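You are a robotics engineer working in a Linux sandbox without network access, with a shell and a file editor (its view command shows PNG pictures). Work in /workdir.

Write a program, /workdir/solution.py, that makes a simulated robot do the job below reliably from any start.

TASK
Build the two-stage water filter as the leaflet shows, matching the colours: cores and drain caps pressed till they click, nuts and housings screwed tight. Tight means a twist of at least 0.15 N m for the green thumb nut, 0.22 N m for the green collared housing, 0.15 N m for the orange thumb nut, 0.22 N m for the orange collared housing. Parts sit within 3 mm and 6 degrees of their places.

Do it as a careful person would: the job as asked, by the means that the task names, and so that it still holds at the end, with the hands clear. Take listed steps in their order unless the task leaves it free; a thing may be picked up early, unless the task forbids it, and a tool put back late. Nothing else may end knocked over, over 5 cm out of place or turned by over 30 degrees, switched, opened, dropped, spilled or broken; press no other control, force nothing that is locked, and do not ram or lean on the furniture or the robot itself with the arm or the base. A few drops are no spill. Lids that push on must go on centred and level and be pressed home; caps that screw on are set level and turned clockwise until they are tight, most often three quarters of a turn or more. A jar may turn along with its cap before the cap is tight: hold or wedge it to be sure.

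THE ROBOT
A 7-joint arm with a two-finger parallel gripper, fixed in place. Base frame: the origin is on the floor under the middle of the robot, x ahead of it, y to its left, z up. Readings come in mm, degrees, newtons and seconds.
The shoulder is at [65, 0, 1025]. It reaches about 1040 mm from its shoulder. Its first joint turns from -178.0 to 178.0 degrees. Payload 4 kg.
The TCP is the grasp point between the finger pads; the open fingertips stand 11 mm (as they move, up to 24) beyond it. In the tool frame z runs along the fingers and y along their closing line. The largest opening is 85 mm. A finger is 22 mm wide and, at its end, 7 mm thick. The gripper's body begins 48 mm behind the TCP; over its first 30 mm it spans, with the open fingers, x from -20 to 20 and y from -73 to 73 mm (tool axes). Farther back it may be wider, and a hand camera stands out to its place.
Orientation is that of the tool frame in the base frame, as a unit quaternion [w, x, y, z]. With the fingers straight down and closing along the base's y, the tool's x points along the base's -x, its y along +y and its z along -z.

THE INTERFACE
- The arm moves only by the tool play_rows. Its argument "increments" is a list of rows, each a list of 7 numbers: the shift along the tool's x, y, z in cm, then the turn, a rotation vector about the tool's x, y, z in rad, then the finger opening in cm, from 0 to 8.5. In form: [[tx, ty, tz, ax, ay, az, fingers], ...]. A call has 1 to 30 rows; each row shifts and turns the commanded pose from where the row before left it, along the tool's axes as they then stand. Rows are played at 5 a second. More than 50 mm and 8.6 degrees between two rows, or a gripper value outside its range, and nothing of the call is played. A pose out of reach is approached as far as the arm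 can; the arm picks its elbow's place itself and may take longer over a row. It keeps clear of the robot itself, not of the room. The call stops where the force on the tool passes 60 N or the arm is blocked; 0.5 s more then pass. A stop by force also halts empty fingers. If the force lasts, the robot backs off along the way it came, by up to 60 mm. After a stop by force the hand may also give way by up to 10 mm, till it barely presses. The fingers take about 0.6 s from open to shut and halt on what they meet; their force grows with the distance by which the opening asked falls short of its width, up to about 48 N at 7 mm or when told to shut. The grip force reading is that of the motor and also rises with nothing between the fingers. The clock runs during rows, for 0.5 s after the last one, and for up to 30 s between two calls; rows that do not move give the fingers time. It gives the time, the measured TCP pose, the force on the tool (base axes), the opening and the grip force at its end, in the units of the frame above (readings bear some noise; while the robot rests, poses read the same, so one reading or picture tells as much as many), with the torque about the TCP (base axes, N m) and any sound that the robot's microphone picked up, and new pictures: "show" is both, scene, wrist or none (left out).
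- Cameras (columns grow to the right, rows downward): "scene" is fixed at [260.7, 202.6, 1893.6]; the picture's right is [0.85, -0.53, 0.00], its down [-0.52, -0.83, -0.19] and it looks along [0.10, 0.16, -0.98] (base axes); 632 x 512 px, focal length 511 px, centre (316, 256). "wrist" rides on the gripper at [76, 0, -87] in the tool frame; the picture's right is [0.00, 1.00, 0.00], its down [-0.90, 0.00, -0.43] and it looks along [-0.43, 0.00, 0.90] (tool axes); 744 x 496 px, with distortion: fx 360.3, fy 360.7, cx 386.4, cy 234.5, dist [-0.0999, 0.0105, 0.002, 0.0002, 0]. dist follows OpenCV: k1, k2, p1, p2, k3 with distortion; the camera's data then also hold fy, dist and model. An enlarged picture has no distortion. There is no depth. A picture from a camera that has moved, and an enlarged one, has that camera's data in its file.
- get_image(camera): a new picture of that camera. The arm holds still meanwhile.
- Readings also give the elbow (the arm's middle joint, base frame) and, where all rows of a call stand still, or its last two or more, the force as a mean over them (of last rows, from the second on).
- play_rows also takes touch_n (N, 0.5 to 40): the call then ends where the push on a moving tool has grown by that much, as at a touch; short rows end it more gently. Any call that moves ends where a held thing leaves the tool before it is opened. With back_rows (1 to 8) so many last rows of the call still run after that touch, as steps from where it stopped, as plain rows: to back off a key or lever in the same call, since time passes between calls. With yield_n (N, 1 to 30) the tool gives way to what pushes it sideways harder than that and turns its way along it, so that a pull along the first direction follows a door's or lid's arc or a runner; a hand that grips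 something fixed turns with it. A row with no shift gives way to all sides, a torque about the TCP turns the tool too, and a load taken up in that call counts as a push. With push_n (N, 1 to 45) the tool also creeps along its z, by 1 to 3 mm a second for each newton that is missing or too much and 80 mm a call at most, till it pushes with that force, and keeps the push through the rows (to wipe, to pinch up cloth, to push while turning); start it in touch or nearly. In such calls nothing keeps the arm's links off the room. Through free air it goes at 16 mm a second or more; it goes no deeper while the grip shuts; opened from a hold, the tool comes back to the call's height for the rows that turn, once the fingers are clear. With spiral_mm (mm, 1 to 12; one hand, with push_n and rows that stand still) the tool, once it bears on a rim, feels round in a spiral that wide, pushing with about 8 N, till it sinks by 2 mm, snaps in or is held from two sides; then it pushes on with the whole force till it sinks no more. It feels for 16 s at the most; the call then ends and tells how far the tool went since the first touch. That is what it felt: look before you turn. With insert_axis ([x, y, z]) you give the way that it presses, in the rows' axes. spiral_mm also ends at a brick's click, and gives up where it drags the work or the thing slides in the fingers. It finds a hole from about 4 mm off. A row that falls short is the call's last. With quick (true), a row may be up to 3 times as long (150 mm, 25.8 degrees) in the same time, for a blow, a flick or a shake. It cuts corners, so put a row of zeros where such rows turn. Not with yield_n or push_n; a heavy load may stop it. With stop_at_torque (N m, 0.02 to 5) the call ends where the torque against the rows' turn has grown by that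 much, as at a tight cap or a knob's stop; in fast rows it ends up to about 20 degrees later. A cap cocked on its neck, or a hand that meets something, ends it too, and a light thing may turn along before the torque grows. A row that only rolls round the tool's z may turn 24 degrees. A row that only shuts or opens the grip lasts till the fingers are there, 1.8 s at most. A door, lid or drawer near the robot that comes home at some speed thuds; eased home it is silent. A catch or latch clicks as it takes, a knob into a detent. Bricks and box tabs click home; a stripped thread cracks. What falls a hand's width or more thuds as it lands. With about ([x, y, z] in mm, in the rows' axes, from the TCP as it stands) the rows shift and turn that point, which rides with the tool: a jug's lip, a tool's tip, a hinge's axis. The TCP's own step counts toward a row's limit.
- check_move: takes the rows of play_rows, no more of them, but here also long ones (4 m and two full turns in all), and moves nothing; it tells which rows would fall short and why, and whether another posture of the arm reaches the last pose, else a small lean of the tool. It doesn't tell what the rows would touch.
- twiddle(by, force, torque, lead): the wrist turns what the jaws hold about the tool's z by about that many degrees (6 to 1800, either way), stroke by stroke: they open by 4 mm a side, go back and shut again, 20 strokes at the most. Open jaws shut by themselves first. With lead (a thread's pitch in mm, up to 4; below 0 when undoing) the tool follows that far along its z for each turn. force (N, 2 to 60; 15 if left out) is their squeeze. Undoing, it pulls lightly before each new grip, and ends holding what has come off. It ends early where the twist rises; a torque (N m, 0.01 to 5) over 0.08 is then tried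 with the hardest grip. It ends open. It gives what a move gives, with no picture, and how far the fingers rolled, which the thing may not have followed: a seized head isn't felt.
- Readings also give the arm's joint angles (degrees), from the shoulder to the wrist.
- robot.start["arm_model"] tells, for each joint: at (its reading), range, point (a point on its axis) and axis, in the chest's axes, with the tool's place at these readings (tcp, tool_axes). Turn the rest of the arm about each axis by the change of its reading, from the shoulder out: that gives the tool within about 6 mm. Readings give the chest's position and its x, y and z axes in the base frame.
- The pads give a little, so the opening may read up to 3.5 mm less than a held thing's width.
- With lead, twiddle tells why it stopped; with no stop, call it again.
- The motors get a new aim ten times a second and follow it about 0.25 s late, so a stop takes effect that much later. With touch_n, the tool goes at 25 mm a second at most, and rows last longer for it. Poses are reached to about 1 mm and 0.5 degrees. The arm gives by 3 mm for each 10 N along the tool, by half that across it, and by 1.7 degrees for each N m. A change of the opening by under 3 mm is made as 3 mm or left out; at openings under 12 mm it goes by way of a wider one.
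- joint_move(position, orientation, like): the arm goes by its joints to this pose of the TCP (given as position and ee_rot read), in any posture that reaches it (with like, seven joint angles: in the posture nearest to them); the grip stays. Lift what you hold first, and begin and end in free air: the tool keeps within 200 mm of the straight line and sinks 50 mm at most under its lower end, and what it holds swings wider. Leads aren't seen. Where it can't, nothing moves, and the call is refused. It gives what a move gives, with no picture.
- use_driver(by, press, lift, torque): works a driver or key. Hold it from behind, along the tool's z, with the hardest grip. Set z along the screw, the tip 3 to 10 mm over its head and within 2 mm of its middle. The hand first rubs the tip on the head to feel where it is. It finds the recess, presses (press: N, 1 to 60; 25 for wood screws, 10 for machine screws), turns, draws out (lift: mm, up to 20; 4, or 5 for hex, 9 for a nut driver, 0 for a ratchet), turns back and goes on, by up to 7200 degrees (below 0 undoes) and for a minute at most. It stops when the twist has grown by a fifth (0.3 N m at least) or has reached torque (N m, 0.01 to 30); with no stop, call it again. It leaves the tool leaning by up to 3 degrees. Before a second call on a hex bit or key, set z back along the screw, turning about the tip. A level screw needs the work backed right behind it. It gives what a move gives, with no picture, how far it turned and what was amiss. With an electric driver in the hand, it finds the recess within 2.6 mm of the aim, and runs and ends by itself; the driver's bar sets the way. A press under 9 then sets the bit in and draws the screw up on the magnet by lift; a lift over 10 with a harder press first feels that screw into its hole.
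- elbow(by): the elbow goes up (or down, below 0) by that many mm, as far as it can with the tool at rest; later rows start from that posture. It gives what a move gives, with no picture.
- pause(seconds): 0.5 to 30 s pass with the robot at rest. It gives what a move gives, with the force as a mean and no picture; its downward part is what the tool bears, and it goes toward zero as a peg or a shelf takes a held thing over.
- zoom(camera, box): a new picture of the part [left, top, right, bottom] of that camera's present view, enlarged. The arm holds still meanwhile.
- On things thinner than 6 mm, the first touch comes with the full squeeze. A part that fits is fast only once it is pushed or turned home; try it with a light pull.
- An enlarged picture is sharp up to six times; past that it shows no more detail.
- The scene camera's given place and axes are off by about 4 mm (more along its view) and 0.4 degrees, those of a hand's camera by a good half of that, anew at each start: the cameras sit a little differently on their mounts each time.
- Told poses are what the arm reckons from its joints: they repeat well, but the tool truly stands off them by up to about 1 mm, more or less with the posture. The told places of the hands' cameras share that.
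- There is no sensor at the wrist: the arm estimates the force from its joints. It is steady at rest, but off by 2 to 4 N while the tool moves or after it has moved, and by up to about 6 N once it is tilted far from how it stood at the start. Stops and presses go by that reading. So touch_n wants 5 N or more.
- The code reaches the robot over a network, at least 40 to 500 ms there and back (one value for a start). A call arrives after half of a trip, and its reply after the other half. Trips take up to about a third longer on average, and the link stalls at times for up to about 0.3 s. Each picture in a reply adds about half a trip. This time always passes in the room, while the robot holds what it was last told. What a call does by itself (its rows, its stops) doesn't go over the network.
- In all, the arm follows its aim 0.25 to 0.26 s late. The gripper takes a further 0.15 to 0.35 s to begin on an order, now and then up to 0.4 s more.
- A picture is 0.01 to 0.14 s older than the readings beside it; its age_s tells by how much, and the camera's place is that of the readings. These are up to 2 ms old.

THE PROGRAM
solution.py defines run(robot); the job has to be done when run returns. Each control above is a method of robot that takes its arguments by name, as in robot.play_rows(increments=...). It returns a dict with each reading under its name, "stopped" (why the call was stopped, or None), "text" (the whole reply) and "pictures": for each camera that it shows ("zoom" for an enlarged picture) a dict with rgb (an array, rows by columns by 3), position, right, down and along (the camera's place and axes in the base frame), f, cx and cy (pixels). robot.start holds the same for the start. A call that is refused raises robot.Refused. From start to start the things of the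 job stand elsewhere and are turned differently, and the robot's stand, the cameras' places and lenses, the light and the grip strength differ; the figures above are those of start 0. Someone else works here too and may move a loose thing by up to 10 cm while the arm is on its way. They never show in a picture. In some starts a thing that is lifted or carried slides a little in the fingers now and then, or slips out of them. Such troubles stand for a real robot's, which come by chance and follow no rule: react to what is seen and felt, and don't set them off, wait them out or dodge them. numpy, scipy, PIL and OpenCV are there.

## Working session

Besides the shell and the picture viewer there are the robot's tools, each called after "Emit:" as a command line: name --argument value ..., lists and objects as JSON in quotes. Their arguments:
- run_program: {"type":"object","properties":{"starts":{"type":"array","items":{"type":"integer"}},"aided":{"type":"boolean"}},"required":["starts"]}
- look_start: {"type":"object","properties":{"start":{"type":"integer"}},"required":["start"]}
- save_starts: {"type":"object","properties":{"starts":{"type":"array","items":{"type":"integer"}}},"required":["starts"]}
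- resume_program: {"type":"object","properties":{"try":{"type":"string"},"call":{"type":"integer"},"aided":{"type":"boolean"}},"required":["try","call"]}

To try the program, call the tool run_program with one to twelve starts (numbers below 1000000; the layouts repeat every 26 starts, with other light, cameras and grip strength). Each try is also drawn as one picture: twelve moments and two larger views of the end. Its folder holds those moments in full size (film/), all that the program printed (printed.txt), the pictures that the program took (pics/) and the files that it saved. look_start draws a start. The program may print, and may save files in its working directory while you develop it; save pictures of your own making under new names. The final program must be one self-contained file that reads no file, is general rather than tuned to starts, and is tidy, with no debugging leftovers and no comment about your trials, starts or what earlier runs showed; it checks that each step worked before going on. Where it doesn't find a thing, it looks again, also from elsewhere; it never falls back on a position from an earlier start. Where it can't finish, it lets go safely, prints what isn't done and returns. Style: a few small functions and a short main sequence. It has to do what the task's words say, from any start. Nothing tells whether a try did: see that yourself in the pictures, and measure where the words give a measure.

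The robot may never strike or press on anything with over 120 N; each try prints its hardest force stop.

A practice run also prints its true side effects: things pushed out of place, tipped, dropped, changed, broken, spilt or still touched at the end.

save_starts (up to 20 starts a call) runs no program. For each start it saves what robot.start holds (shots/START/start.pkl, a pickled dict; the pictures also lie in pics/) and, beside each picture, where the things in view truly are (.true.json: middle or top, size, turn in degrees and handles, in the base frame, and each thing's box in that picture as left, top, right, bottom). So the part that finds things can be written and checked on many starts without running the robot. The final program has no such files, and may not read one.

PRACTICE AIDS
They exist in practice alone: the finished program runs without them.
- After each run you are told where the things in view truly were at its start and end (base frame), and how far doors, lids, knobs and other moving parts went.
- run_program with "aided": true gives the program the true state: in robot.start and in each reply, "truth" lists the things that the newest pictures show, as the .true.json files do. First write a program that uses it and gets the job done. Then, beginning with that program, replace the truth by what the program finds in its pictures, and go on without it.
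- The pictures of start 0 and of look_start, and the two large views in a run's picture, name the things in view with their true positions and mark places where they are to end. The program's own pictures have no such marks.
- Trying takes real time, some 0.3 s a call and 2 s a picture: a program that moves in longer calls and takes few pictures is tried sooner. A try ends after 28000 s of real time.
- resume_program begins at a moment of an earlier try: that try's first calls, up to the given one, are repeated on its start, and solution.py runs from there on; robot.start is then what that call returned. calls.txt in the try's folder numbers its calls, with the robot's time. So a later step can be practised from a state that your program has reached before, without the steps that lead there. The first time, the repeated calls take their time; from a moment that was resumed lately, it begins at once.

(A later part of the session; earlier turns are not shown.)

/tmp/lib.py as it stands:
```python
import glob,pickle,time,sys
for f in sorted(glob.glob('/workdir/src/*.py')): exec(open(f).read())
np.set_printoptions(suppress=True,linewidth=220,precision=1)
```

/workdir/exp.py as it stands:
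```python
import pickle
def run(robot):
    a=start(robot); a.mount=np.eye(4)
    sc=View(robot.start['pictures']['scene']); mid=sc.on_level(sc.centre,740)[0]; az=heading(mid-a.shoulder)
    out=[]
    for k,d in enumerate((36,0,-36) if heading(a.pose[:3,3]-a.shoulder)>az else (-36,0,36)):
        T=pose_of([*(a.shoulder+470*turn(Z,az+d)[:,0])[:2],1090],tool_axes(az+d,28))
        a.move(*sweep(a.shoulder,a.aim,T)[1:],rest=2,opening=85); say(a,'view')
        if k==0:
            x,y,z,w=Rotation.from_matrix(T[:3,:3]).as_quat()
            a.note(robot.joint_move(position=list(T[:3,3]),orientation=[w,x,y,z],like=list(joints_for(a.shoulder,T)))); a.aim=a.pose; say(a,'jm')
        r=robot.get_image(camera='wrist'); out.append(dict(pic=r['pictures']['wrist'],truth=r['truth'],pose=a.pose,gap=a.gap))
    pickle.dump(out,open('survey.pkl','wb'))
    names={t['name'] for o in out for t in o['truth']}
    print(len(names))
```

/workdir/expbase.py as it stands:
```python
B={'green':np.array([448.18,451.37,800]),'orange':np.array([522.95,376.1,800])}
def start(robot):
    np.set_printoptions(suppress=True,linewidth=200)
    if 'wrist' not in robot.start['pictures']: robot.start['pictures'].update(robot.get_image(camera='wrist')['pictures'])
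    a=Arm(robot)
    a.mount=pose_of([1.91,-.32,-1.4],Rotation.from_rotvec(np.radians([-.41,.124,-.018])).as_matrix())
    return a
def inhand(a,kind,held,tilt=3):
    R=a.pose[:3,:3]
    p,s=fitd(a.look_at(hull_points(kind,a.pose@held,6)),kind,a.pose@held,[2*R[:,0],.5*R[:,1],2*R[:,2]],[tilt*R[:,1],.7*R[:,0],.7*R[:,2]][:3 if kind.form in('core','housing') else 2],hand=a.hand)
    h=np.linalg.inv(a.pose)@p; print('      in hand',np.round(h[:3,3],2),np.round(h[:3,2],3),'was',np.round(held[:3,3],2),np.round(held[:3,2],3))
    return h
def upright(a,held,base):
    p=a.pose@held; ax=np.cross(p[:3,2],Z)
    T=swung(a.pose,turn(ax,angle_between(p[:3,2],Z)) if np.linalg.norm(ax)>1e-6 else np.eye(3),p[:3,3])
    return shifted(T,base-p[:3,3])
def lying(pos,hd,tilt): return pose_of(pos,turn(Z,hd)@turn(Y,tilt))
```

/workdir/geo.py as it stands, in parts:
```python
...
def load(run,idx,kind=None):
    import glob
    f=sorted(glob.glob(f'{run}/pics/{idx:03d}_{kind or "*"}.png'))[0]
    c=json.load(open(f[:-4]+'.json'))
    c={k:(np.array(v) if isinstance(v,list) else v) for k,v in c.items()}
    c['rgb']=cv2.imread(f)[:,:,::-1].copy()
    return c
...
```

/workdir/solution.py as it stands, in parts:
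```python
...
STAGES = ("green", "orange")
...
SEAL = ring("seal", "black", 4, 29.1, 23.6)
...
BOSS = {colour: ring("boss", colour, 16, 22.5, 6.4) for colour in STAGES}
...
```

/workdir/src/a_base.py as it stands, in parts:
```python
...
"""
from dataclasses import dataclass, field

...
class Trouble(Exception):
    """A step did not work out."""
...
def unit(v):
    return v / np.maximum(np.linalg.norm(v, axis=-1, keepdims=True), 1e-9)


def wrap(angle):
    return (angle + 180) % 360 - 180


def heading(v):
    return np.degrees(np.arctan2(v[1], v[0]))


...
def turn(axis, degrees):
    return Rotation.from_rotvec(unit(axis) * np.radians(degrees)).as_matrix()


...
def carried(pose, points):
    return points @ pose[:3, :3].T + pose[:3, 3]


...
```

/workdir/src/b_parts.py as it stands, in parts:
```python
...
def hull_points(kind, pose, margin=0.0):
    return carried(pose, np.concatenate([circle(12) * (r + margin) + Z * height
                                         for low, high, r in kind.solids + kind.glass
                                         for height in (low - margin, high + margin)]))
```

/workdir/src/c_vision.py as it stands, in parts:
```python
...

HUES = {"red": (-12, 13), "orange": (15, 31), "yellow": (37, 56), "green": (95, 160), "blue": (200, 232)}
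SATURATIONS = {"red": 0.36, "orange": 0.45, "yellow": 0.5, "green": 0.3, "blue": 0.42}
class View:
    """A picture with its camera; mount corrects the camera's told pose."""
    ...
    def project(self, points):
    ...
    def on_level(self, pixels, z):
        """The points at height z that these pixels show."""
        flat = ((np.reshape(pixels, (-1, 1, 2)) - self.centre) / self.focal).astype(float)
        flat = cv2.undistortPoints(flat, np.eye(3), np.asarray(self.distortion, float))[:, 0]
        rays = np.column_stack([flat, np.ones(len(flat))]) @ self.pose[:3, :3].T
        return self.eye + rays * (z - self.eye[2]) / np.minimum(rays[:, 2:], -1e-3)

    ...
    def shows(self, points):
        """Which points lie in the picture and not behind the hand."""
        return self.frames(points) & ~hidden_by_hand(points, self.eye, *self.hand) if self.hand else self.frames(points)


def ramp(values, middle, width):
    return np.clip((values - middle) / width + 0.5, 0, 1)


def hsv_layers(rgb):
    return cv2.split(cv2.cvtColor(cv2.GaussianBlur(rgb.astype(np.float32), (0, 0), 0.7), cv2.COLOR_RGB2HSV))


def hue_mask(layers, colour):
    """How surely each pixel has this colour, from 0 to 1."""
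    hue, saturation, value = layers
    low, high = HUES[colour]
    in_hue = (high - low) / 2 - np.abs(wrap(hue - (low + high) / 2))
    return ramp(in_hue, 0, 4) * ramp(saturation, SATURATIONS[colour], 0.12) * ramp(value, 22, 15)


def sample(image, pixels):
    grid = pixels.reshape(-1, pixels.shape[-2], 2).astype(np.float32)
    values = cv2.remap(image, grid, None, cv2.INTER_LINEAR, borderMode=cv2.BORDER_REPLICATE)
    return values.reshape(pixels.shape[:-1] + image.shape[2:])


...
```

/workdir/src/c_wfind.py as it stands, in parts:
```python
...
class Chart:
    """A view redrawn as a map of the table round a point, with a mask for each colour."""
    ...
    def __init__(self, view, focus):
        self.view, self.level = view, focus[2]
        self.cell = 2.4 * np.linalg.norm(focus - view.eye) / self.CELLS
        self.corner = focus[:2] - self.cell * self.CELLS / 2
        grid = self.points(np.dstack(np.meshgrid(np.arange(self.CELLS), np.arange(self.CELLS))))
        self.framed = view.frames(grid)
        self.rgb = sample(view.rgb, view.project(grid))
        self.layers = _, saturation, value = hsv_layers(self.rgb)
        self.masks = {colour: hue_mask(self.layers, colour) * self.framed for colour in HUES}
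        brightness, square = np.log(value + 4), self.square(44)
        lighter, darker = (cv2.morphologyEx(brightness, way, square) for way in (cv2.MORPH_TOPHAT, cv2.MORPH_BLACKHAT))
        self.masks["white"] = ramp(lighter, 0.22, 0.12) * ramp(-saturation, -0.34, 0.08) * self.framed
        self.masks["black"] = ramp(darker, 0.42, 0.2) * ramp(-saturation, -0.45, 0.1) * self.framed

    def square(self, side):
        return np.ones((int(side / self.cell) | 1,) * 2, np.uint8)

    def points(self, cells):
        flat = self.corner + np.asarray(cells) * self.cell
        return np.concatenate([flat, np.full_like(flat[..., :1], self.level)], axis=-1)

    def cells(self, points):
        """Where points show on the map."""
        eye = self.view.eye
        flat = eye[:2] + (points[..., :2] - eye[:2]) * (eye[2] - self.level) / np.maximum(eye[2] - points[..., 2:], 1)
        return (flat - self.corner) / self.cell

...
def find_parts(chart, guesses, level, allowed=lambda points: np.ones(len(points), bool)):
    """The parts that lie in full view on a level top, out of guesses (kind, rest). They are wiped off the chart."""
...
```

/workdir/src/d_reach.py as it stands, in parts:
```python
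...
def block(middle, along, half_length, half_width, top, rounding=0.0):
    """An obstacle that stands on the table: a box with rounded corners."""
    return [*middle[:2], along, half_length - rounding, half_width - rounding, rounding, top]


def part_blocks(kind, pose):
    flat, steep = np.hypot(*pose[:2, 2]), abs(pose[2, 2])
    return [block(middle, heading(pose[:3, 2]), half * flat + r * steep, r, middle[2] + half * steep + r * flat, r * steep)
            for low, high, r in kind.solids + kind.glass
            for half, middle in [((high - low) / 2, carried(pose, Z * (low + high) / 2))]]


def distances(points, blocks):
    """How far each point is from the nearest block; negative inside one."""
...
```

View /tmp/m.png

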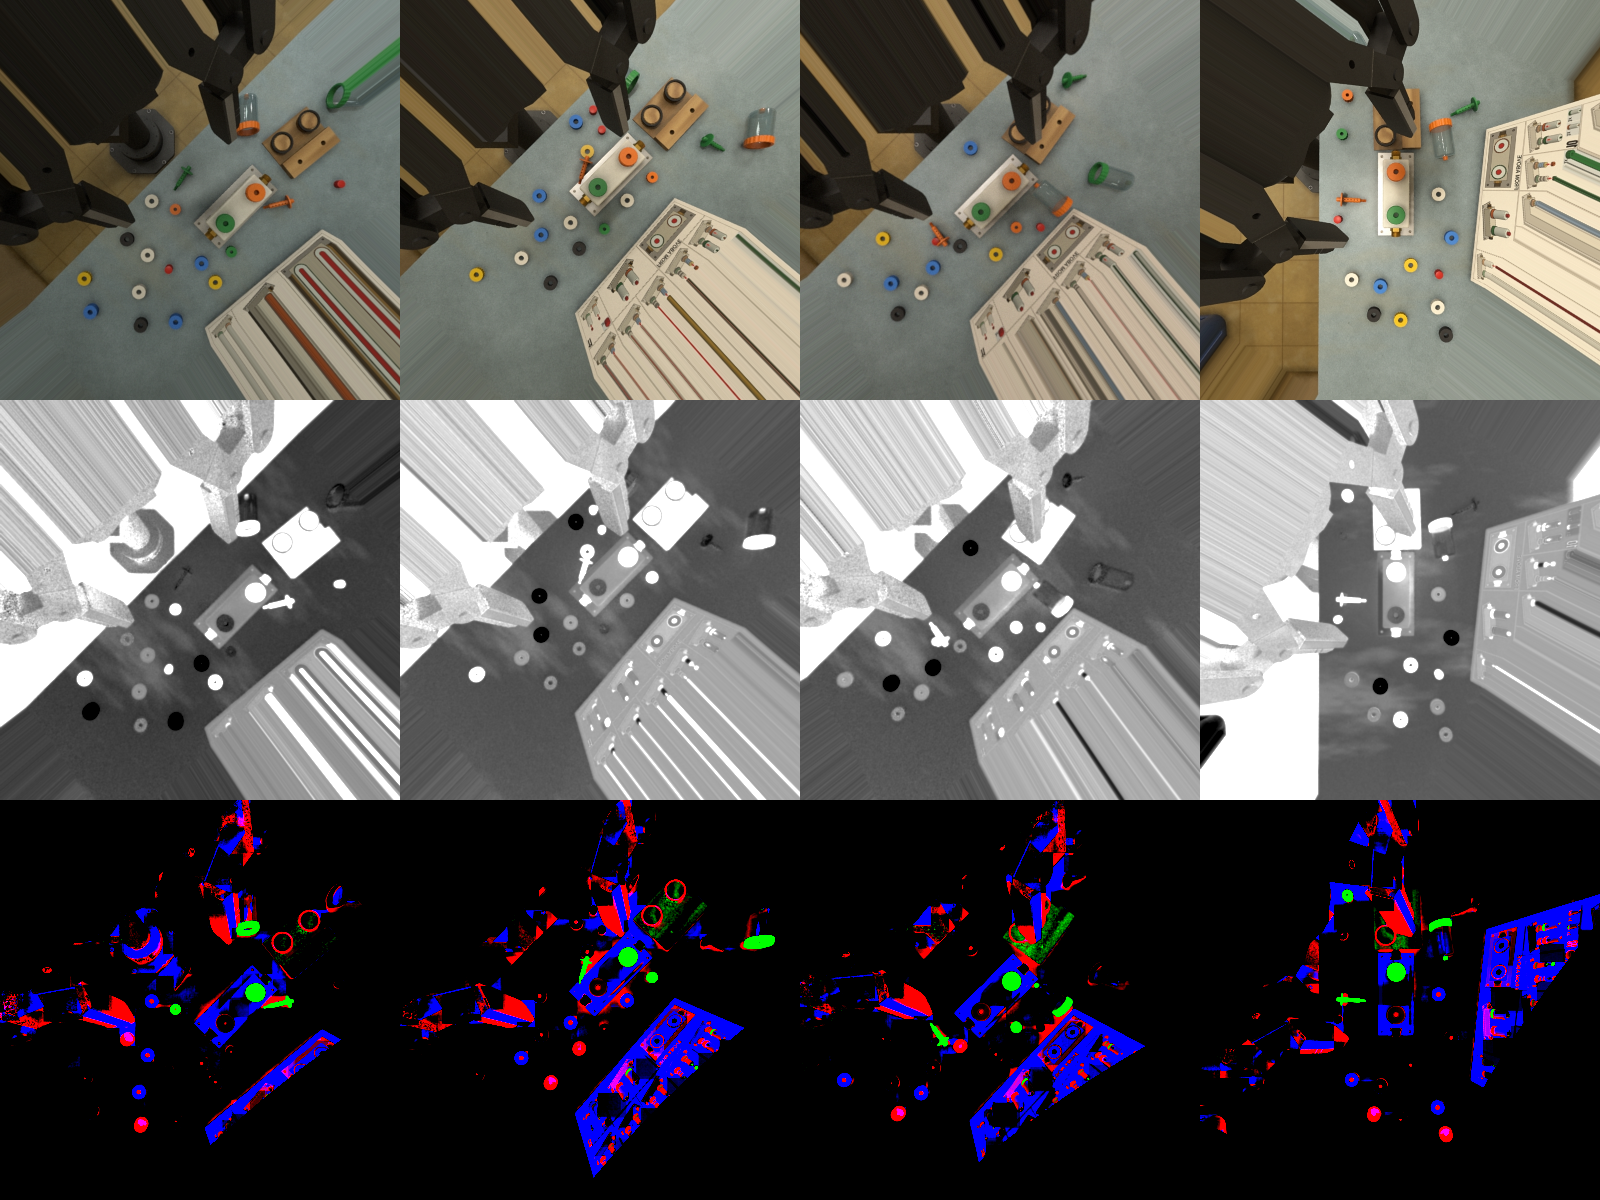

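```bash
cd /workdir && python3 - <<'EOF'
s=open('/workdir/src/c_wfind.py').read()
a=s.index('        self.rgb = sample'); b=s.index('    def square')
s=s[:a]+'''        rgb = sample(view.rgb, view.project(grid)).astype(np.float32)
        layers = _, saturation, value = hsv_layers(rgb)
        self.masks = {colour: hue_mask(layers, colour) * self.framed for colour in HUES}
        red, _, blue = cv2.split(np.log(cv2.GaussianBlur(rgb, (0, 0), 1.2) + 4))
        pale = self.framed & (saturation < 0.3) & (value > 50)
        warmth = red - blue - (np.percentile((red - blue)[pale], 20) if pale.any() else 0)
        lighter, darker = (cv2.morphologyEx(np.log(value + 4), way, self.square(44))
                           for way in (cv2.MORPH_TOPHAT, cv2.MORPH_BLACKHAT))
        plain = ramp(warmth, 0.05, 0.06) * ramp(-saturation, -0.42, 0.1) * self.framed
        self.masks["white"] = plain * ramp(lighter, 0.2, 0.12)
        self.masks["black"] = plain * ramp(darker, 0.38, 0.2)
        self.masks["paper"] = pale * ramp(warmth, 0.12, 0.04) * (value > np.median(value[self.framed]))
        self.masks["wood"] = self.framed * ramp(warmth, 0.5, 0.1)

'''+s[b:]
open('/workdir/src/c_wfind.py','w').write(s)
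s=open('/workdir/src/c_vision.py').read()
s=s.replace('"orange": (15, 31)','"orange": (14, 30)')
open('/workdir/src/c_vision.py','w').write(s)
EOF
cat > src/d_sbench.py <<'EOF'
# ---------------------------------------------------------------- the bench

class Bench:
    """What is known of the table and of everything on it."""
    BOSS_HEIGHT, BOSS_SPACING = 60, 106
    PEG_HEIGHT, PEG_SPACING, STEP_HEIGHT = 18, 92, 21

    def __init__(self, table):
        self.table = table
        self.bosses, self.pegs = {}, []
        self.leaflet, self.stand = [], []
        self.loose, self.built = [], {stage: [] for stage in STAGES}

    @property
    def middle(self):
        return sum(self.bosses.values()) / 2

    def fixed_blocks(self, without=None):
        """The manifold, the leaflet, the stand and what is built, but for one stage."""
        along = heading(self.bosses["orange"] - self.bosses["green"])
        blocks = [block(self.middle, along, length, width, self.table + height)
                  for length, width, height in ((115, 50, 5), (87, 33, 44), (112, 15, 40))]
        for stage in set(STAGES) - {without}:
            blocks.append(block(self.bosses[stage], 0, 23, 23, self.bosses[stage][2], 23))
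            blocks += [b for part in self.built[stage] for b in part_blocks(part.kind, part.pose)]
        return blocks + self.leaflet + self.stand

    def blocks(self, without=None):
        """All obstacles but one loose part or one stage."""
        return self.fixed_blocks(without) + [b for part in self.loose if part is not without
                                             for b in part_blocks(part.kind, part.pose)]

    def in_sight(self, points, eye):
        """Which points no fixed thing hides from the eye."""
        rays = points[:, None] + unit(eye - points)[:, None] * np.geomspace(7, 240, 20)[:, None]
        return distances(rays, self.fixed_blocks()).min(axis=1) > 0

    def find_bosses(self, chart):
        found = find_parts(chart, [(kind, kind.rests[0]) for kind in BOSS.values()], self.table)
        for green, orange in itertools.product(*([part for part in found if part.kind is BOSS[s]] for s in STAGES)):
            if abs(np.linalg.norm(green.middle - orange.middle) - self.BOSS_SPACING) < 8:
                self.bosses = {part.kind.colour: carried(part.pose, Z * part.kind.length) for part in (green, orange)}
        return bool(self.bosses)

    def find_leaflet(self, charts):
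        """The leaflet's foot is the straight near edge of the large patch of paper behind the manifold."""
        back = np.cross(Z, unit(self.bosses["orange"] - self.bosses["green"]))
        back *= np.sign(back @ (self.middle - charts[0].view.eye))
        axes, paper = np.column_stack([np.cross(back, Z), back]), []
        for chart in charts:
            mask = cv2.morphologyEx((chart.masks["paper"] > 0.5).astype(np.uint8), cv2.MORPH_OPEN, chart.square(3))
            _, labels, boxes, centres = cv2.connectedComponentsWithStats(mask)
            large = (boxes[:, 4] * chart.cell ** 2 > 6000) & ((chart.points(centres) - self.middle) @ back > 110)
            paper.append((chart.points(np.argwhere(large[labels] & (labels > 0))[:, ::-1]) - self.middle) @ axes)
        paper = np.concatenate(paper)
        if len(paper) == 0:
            raise Trouble("the leaflet is not in sight")
        strips = np.rint(paper[:, 0] / 10)
        edge = np.array([[10 * strip, paper[strips == strip, 1].min()] for strip in np.unique(strips)])
        lines = [np.polyfit(*edge[[i, j]].T, 1) for i, j in itertools.combinations(range(len(edge)), 2) if j - i > 3]
        on_line = max((np.abs(np.polyval(line, edge[:, 0]) - edge[:, 1]) < 3 for line in lines if abs(line[0]) < 0.5), key=sum)
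        line, across = np.polyfit(*edge[on_line].T, 1), edge[on_line, 0]
        first, last = (self.middle + axes @ [u, np.polyval(line, u)] for u in (across[0], across[-1]))
        back, steps = np.cross(Z, unit(last - first)), (0, 10, 20, 35, 50, 70, 100, 130, 200)
        self.leaflet = [block((first + last) / 2 + back * (near + 100), heading(last - first),
                              np.linalg.norm(last - first) / 2 + 8, 100, self.table + 1.5 * min(far, 175))
                        for near, far in zip(steps, steps[1:])]

    def find_stand(self, chart, seals):
        """The stand is known by the two seals on its pegs; most of its wood lies behind them."""
        for first, second in itertools.combinations([seal.pose[:3, 3] for seal in seals], 2):
            if abs(np.linalg.norm(second - first) - self.PEG_SPACING) < 6:
                middle, along = (first + second) / 2, heading(second - first)
                back = max((turn(Z, along + side)[:, 0] for side in (-90, 90)), key=lambda back: sample(
                    chart.masks["wood"], chart.cells(middle + back * np.arange(45, 90, 3)[:, None])).mean())
                self.pegs = [first, second]
                self.stand = [block(middle + back * 27, along, 81, 66, self.table + 6),
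                              block(middle + back * 67, along, 81, 26, self.table + 25),
                              *(block(peg, 0, 25, 25, self.table + self.STEP_HEIGHT, 25) for peg in self.pegs)]

    def observe(self, chart, odd=()):
        """Brings the loose parts up to date. Kinds in odd are sought in unusual positions too."""
        eye = chart.view.eye
        seals = find_parts(chart, [(SEAL, SEAL.rests[0])], self.table + self.PEG_HEIGHT)
        self.find_stand(chart, seals)
        gone = [part for part in self.loose if self.is_gone(chart, part)]
        odd = {*odd, *(part.kind for part in self.loose if abs(part.tilt - part.kind.rests[0][0]) > 30)}
        found = seals
        for guesses in ([(kind, kind.rests[0]) for kind in LOOSE], [(kind, rest) for kind in odd for rest in kind.rests[1:]]):
            found += find_parts(chart, guesses, self.table, lambda points: self.in_sight(points, eye))
        self.loose = found + [old for old in self.loose if old not in gone and not any(
            new.kind is old.kind and np.linalg.norm(new.middle - old.middle) < 1.6 * new.kind.radius for new in found)]
        return found

    def is_gone(self, chart, part):
        """Whether a part's place is in plain view and bare of its colour."""
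        if not (chart.view.shows(hull_points(part.kind, part.pose)).all()
                and self.in_sight(part.middle[None], chart.view.eye)[0]):
            return False
        cover = chart.cover(part.kind, part.pose) > 0
        return cover.any() and chart.masks[part.kind.colour][cover].mean() < 0.35
EOF
sed -i 's/^from dataclasses import dataclass, field/import itertools\nfrom dataclasses import dataclass/' src/a_base.py
cat > /tmp/t.py <<'EOF'
exec(open('/tmp/lib.py').read())
import collections
NAME={'housing seal':'black seal','white felt pad':'white disc','black carbon disc':'black disc','yellow strainer disc':'yellow disc','blue softener ring':'blue disc','green core tube':'green core','orange core tube':'orange core','green thumb nut':'green nut','orange thumb nut':'orange nut','green collared housing':'green housing','orange collared housing':'orange housing','red drain cap':'red cap'}
ims=[]
for s in map(int,sys.argv[1:]):
    O=pickle.load(open(f'runs/016_start{s}/survey.pkl','rb')); O=[O[1],O[0],O[2]]
    V=[View(o['pic'],hand=(o['pose'],o['gap'])) for o in O]
    C=[Chart(v,v.on_level(v.centre,745)[0]) for v in V]
    b=Bench(740); t0=time.time()
    any(b.find_bosses(c) for c in C); b.find_leaflet(C)
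    for c in C:
        F=b.observe(c); print('   ',[(p.kind.name,round(p.guess,2),round(p.score,2)) for p in F if p.guess<.72 or p.score<.9])
    print(s,'t %.1f'%(time.time()-t0),len(b.loose),dict(collections.Counter(p.kind.name for p in b.loose)))
    err=[]
    for t in O[0]['truth']:
        P=[p for p in b.loose if p.kind.name==NAME[t['name']]]
        if not P: print('MISSING',t['name']); continue
        p=min(P,key=lambda p:np.linalg.norm(p.middle-t['centre'])); err.append(round(float(np.linalg.norm(p.middle-t['centre']))))
        if p.tilt>45: err.append(('hd',round(wrap(heading(p.pose[:3,2])-t['yaw']))))
    print('   err',err)
    c=C[0]; v=V[0]; gx,gy=np.meshgrid(np.arange(-450,450,1.5),np.arange(350,-250,-1.5)); u=unit(b.bosses['orange']-b.bosses['green']); P=b.middle*[1,1,0]+gx[...,None]*u+gy[...,None]*np.cross(Z,u)+741*Z
    im=sample(v.rgb,v.project(P))[:,:,::-1].copy(); d=distances(P,b.blocks()); im[(d>0)&(d<1.6)]=(255,0,255); ims.append(im)
ims+=[ims[0]*0]*(-len(ims)%3)
cv2.imwrite('/tmp/m.png',np.vstack([np.hstack(ims[k:k+3]) for k in range(0,len(ims),3)]))
EOF
python3 /tmp/t.py 0 1 2 3 4 5
```

```text
    []
    []
    []
0 t 4.7 20 {'black seal': 2, 'green housing': 1, 'green nut': 1, 'orange housing': 1, 'orange core': 1, 'blue disc': 3, 'yellow disc': 2, 'red cap': 2, 'white disc': 3, 'black disc': 2, 'green core': 1, 'orange nut': 1}
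   err [3, 2, 2, 2, 3, 4, 3, 2, 3, 2, 6, 6, 4, ('hd', -36), 6, 4, ('hd', 0), 4]Traceback (most recent call last):
  File "/tmp/t.py", line 10, in <module>
    any(b.find_bosses(c) for c in C); b.find_leaflet(C)
                                      ~~~~~~~~~~~~~~^^^
  File "<string>", line 57, in find_leaflet
Trouble: the leaflet is not in sight
```

View /tmp/m.png

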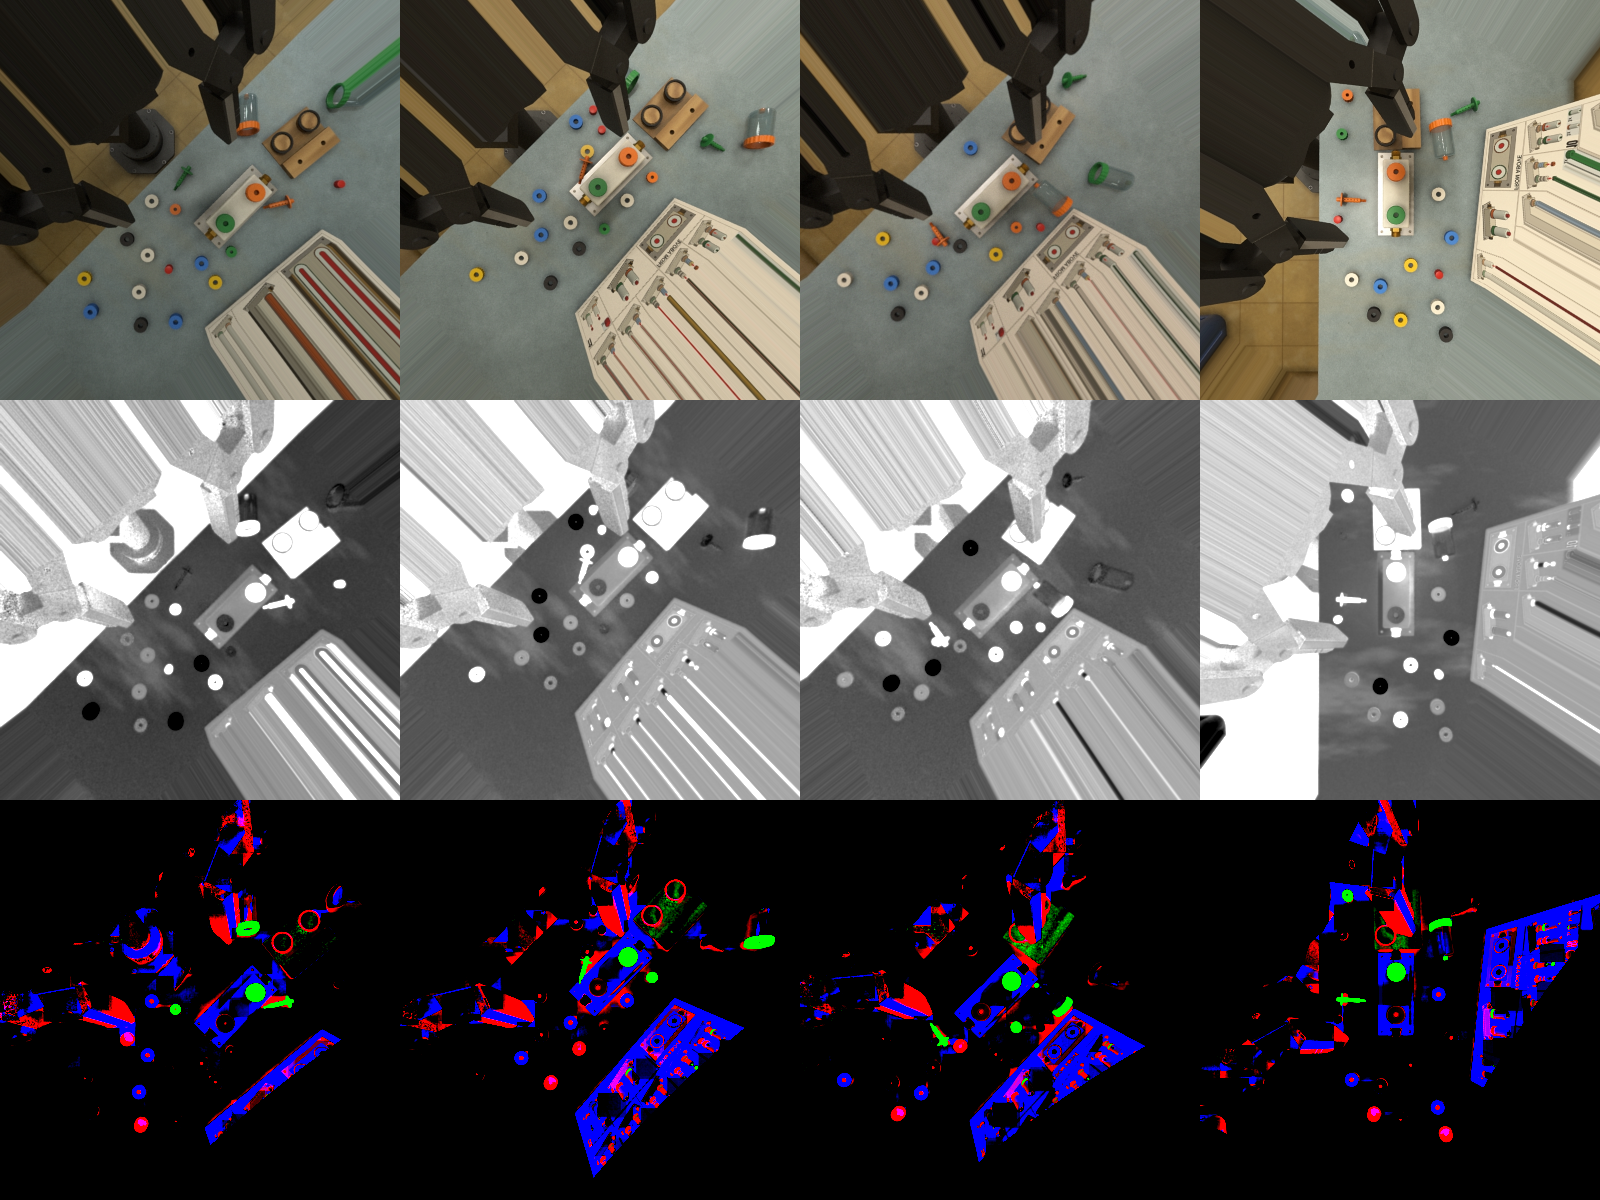

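```bash
cd /workdir; ls; wc -l src/*.py dev.py expbase.py exp.py tools.py /tmp/lib.py /tmp/t.py; cat src/a_base.py src/b_parts.py
```

```text
dev.py
exp.py
expbase.py
geo.py
lib0.py
pics
runs
shots
solution.py
src
start0
tools.py
   81 src/a_base.py
   73 src/b_parts.py
  175 src/c_vision.py
  126 src/c_wfind.py
   85 src/d_reach.py
  101 src/d_sbench.py
   83 src/e_arm.py
   26 dev.py
   17 expbase.py
   15 exp.py
   11 tools.py
    3 /tmp/lib.py
   24 /tmp/t.py
  820 total
"""Builds the two-stage water filter shown on the leaflet.

Lengths are in mm and angles in degrees. A pose is a 4x4 matrix. Every part is a solid of
revolution: its pose has its origin in the middle of its lower end and its z along its axis.
"""
import itertools
from dataclasses import dataclass

import cv2
import numpy as np
from scipy import ndimage, optimize
from scipy.spatial import ConvexHull
from scipy.spatial.transform import Rotation

X, Y, Z = np.eye(3)


class Trouble(Exception):
    """A step did not work out."""


# ---------------------------------------------------------------- geometry

def unit(v):
    return v / np.maximum(np.linalg.norm(v, axis=-1, keepdims=True), 1e-9)


def wrap(angle):
    return (angle + 180) % 360 - 180


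def heading(v):
    return np.degrees(np.arctan2(v[1], v[0]))


def angle_between(a, b):
    return np.degrees(np.arccos(np.clip(unit(a) @ unit(b), -1, 1)))


def turn(axis, degrees):
    return Rotation.from_rotvec(unit(axis) * np.radians(degrees)).as_matrix()


def pose_of(position, axes=np.eye(3)):
    pose = np.eye(4)
    pose[:3, :3], pose[:3, 3] = axes, position
    return pose


def carried(pose, points):
    return points @ pose[:3, :3].T + pose[:3, 3]


def shifted(pose, by):
    return pose_of(pose[:3, 3] + by, pose[:3, :3])


def swung(pose, rotation, pivot):
    return pose_of(pivot + rotation @ (pose[:3, 3] - pivot), rotation @ pose[:3, :3])


def tool_axes(yaw, lean=0.0):
    """Fingers down with the camera's side towards yaw; lean swings the fingertips to that side."""
    return turn(Z, yaw) @ np.diag([1.0, -1.0, -1.0]) @ turn(Y, lean)


def yaw_and_lean(pose):
    yaw = heading(pose[:3, 1]) + 90
    return yaw, np.degrees(np.arctan2(pose[:3, 2] @ turn(Z, yaw)[:, 0], -pose[2, 2]))


def circle(count):
    angles = np.arange(count) * 2 * np.pi / count
    return np.stack([np.cos(angles), np.sin(angles), 0 * angles], axis=1)


def finger_reach(opening):
    """How far the fingertips stand beyond the TCP."""
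    return np.interp(opening, [0, 11, 22, 37, 48, 58, 72, 85], [24.4, 24.4, 24.2, 22.9, 21.4, 19.4, 15.7, 10.8])


# ---------------------------------------------------------------- the parts

@dataclass(frozen=True)
class Kind:
    """A sort of part. Solids and glass are cylinders (from, to, radius) along its axis.

    bore is the radius of the hole through its first solid, and rests are the ways in which it
    can lie on a table: (tilt of its axis, height of its origin).
    """
    form: str
    colour: str
    solids: tuple
    rests: tuple
    bore: float = 0.0
    glass: tuple = ()

    @property
    def name(self):
        return f"{self.colour} {self.form}"

    @property
    def length(self):
        return max(solid[1] for solid in self.solids)

    @property
    def radius(self):
        return max(solid[2] for solid in self.solids)


def puck(form, colour, height, radius, bore):
    return Kind(form, colour, ((0, height, radius),), ((0, 0), (90, radius - 0.5)), bore)


STAGES = ("green", "orange")
DISC = {colour: puck("disc", colour, height, 18.2, 7.0)
        for colour, height in (("white", 10), ("black", 10), ("blue", 11), ("yellow", 8))}
NUT = {colour: puck("nut", colour, 11, 14.6, 4.7) for colour in STAGES}
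CAP = puck("cap", "red", 14, 10.6, 0)
SEAL = Kind("seal", "black", ((0, 4, 29.1),), ((0, 0),), 23.6)
BOSS = {colour: Kind("boss", colour, ((0, 16, 22.5),), ((0, 44),), 6.4) for colour in STAGES}
CORE = {colour: Kind("core", colour, ((0.5, 12, 5.5), (12, 15, 18.2), (15, 62, 5.7), (63, 77.5, 3.9)), ((103, 21),))
        for colour in STAGES}
HOUSING = {colour: Kind("housing", colour, ((0, 18, 28.5), (90, 98, 5.5)), ((92, 29), (0, 0)), 23.5, ((18, 90, 26),))
           for colour in STAGES}
STACKS = {"green": ("white", "black", "white", "black", "white"),
          "orange": ("yellow", "blue", "blue", "blue", "yellow")}
LOOSE = (*HOUSING.values(), *CORE.values(), *DISC.values(), *NUT.values(), CAP, SEAL)


@dataclass(eq=False)
class Part:
    kind: Kind
    pose: np.ndarray
    score: float = 1.0

    @property
    def middle(self):
        return carried(self.pose, Z * self.kind.length / 2)

    @property
    def tilt(self):
        return angle_between(self.pose[:3, 2], Z)


def resting(place, level, rest, towards=0.0):
    """The pose of a part that lies with its origin over a place."""
    return pose_of([*place[:2], level + rest[1]], turn(Z, towards) @ turn(Y, rest[0]))


def hull_points(kind, pose, margin=0.0):
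    return carried(pose, np.concatenate([circle(12) * (r + margin) + Z * height
                                         for low, high, r in kind.solids + kind.glass
                                         for height in (low - margin, high + margin)]))
```

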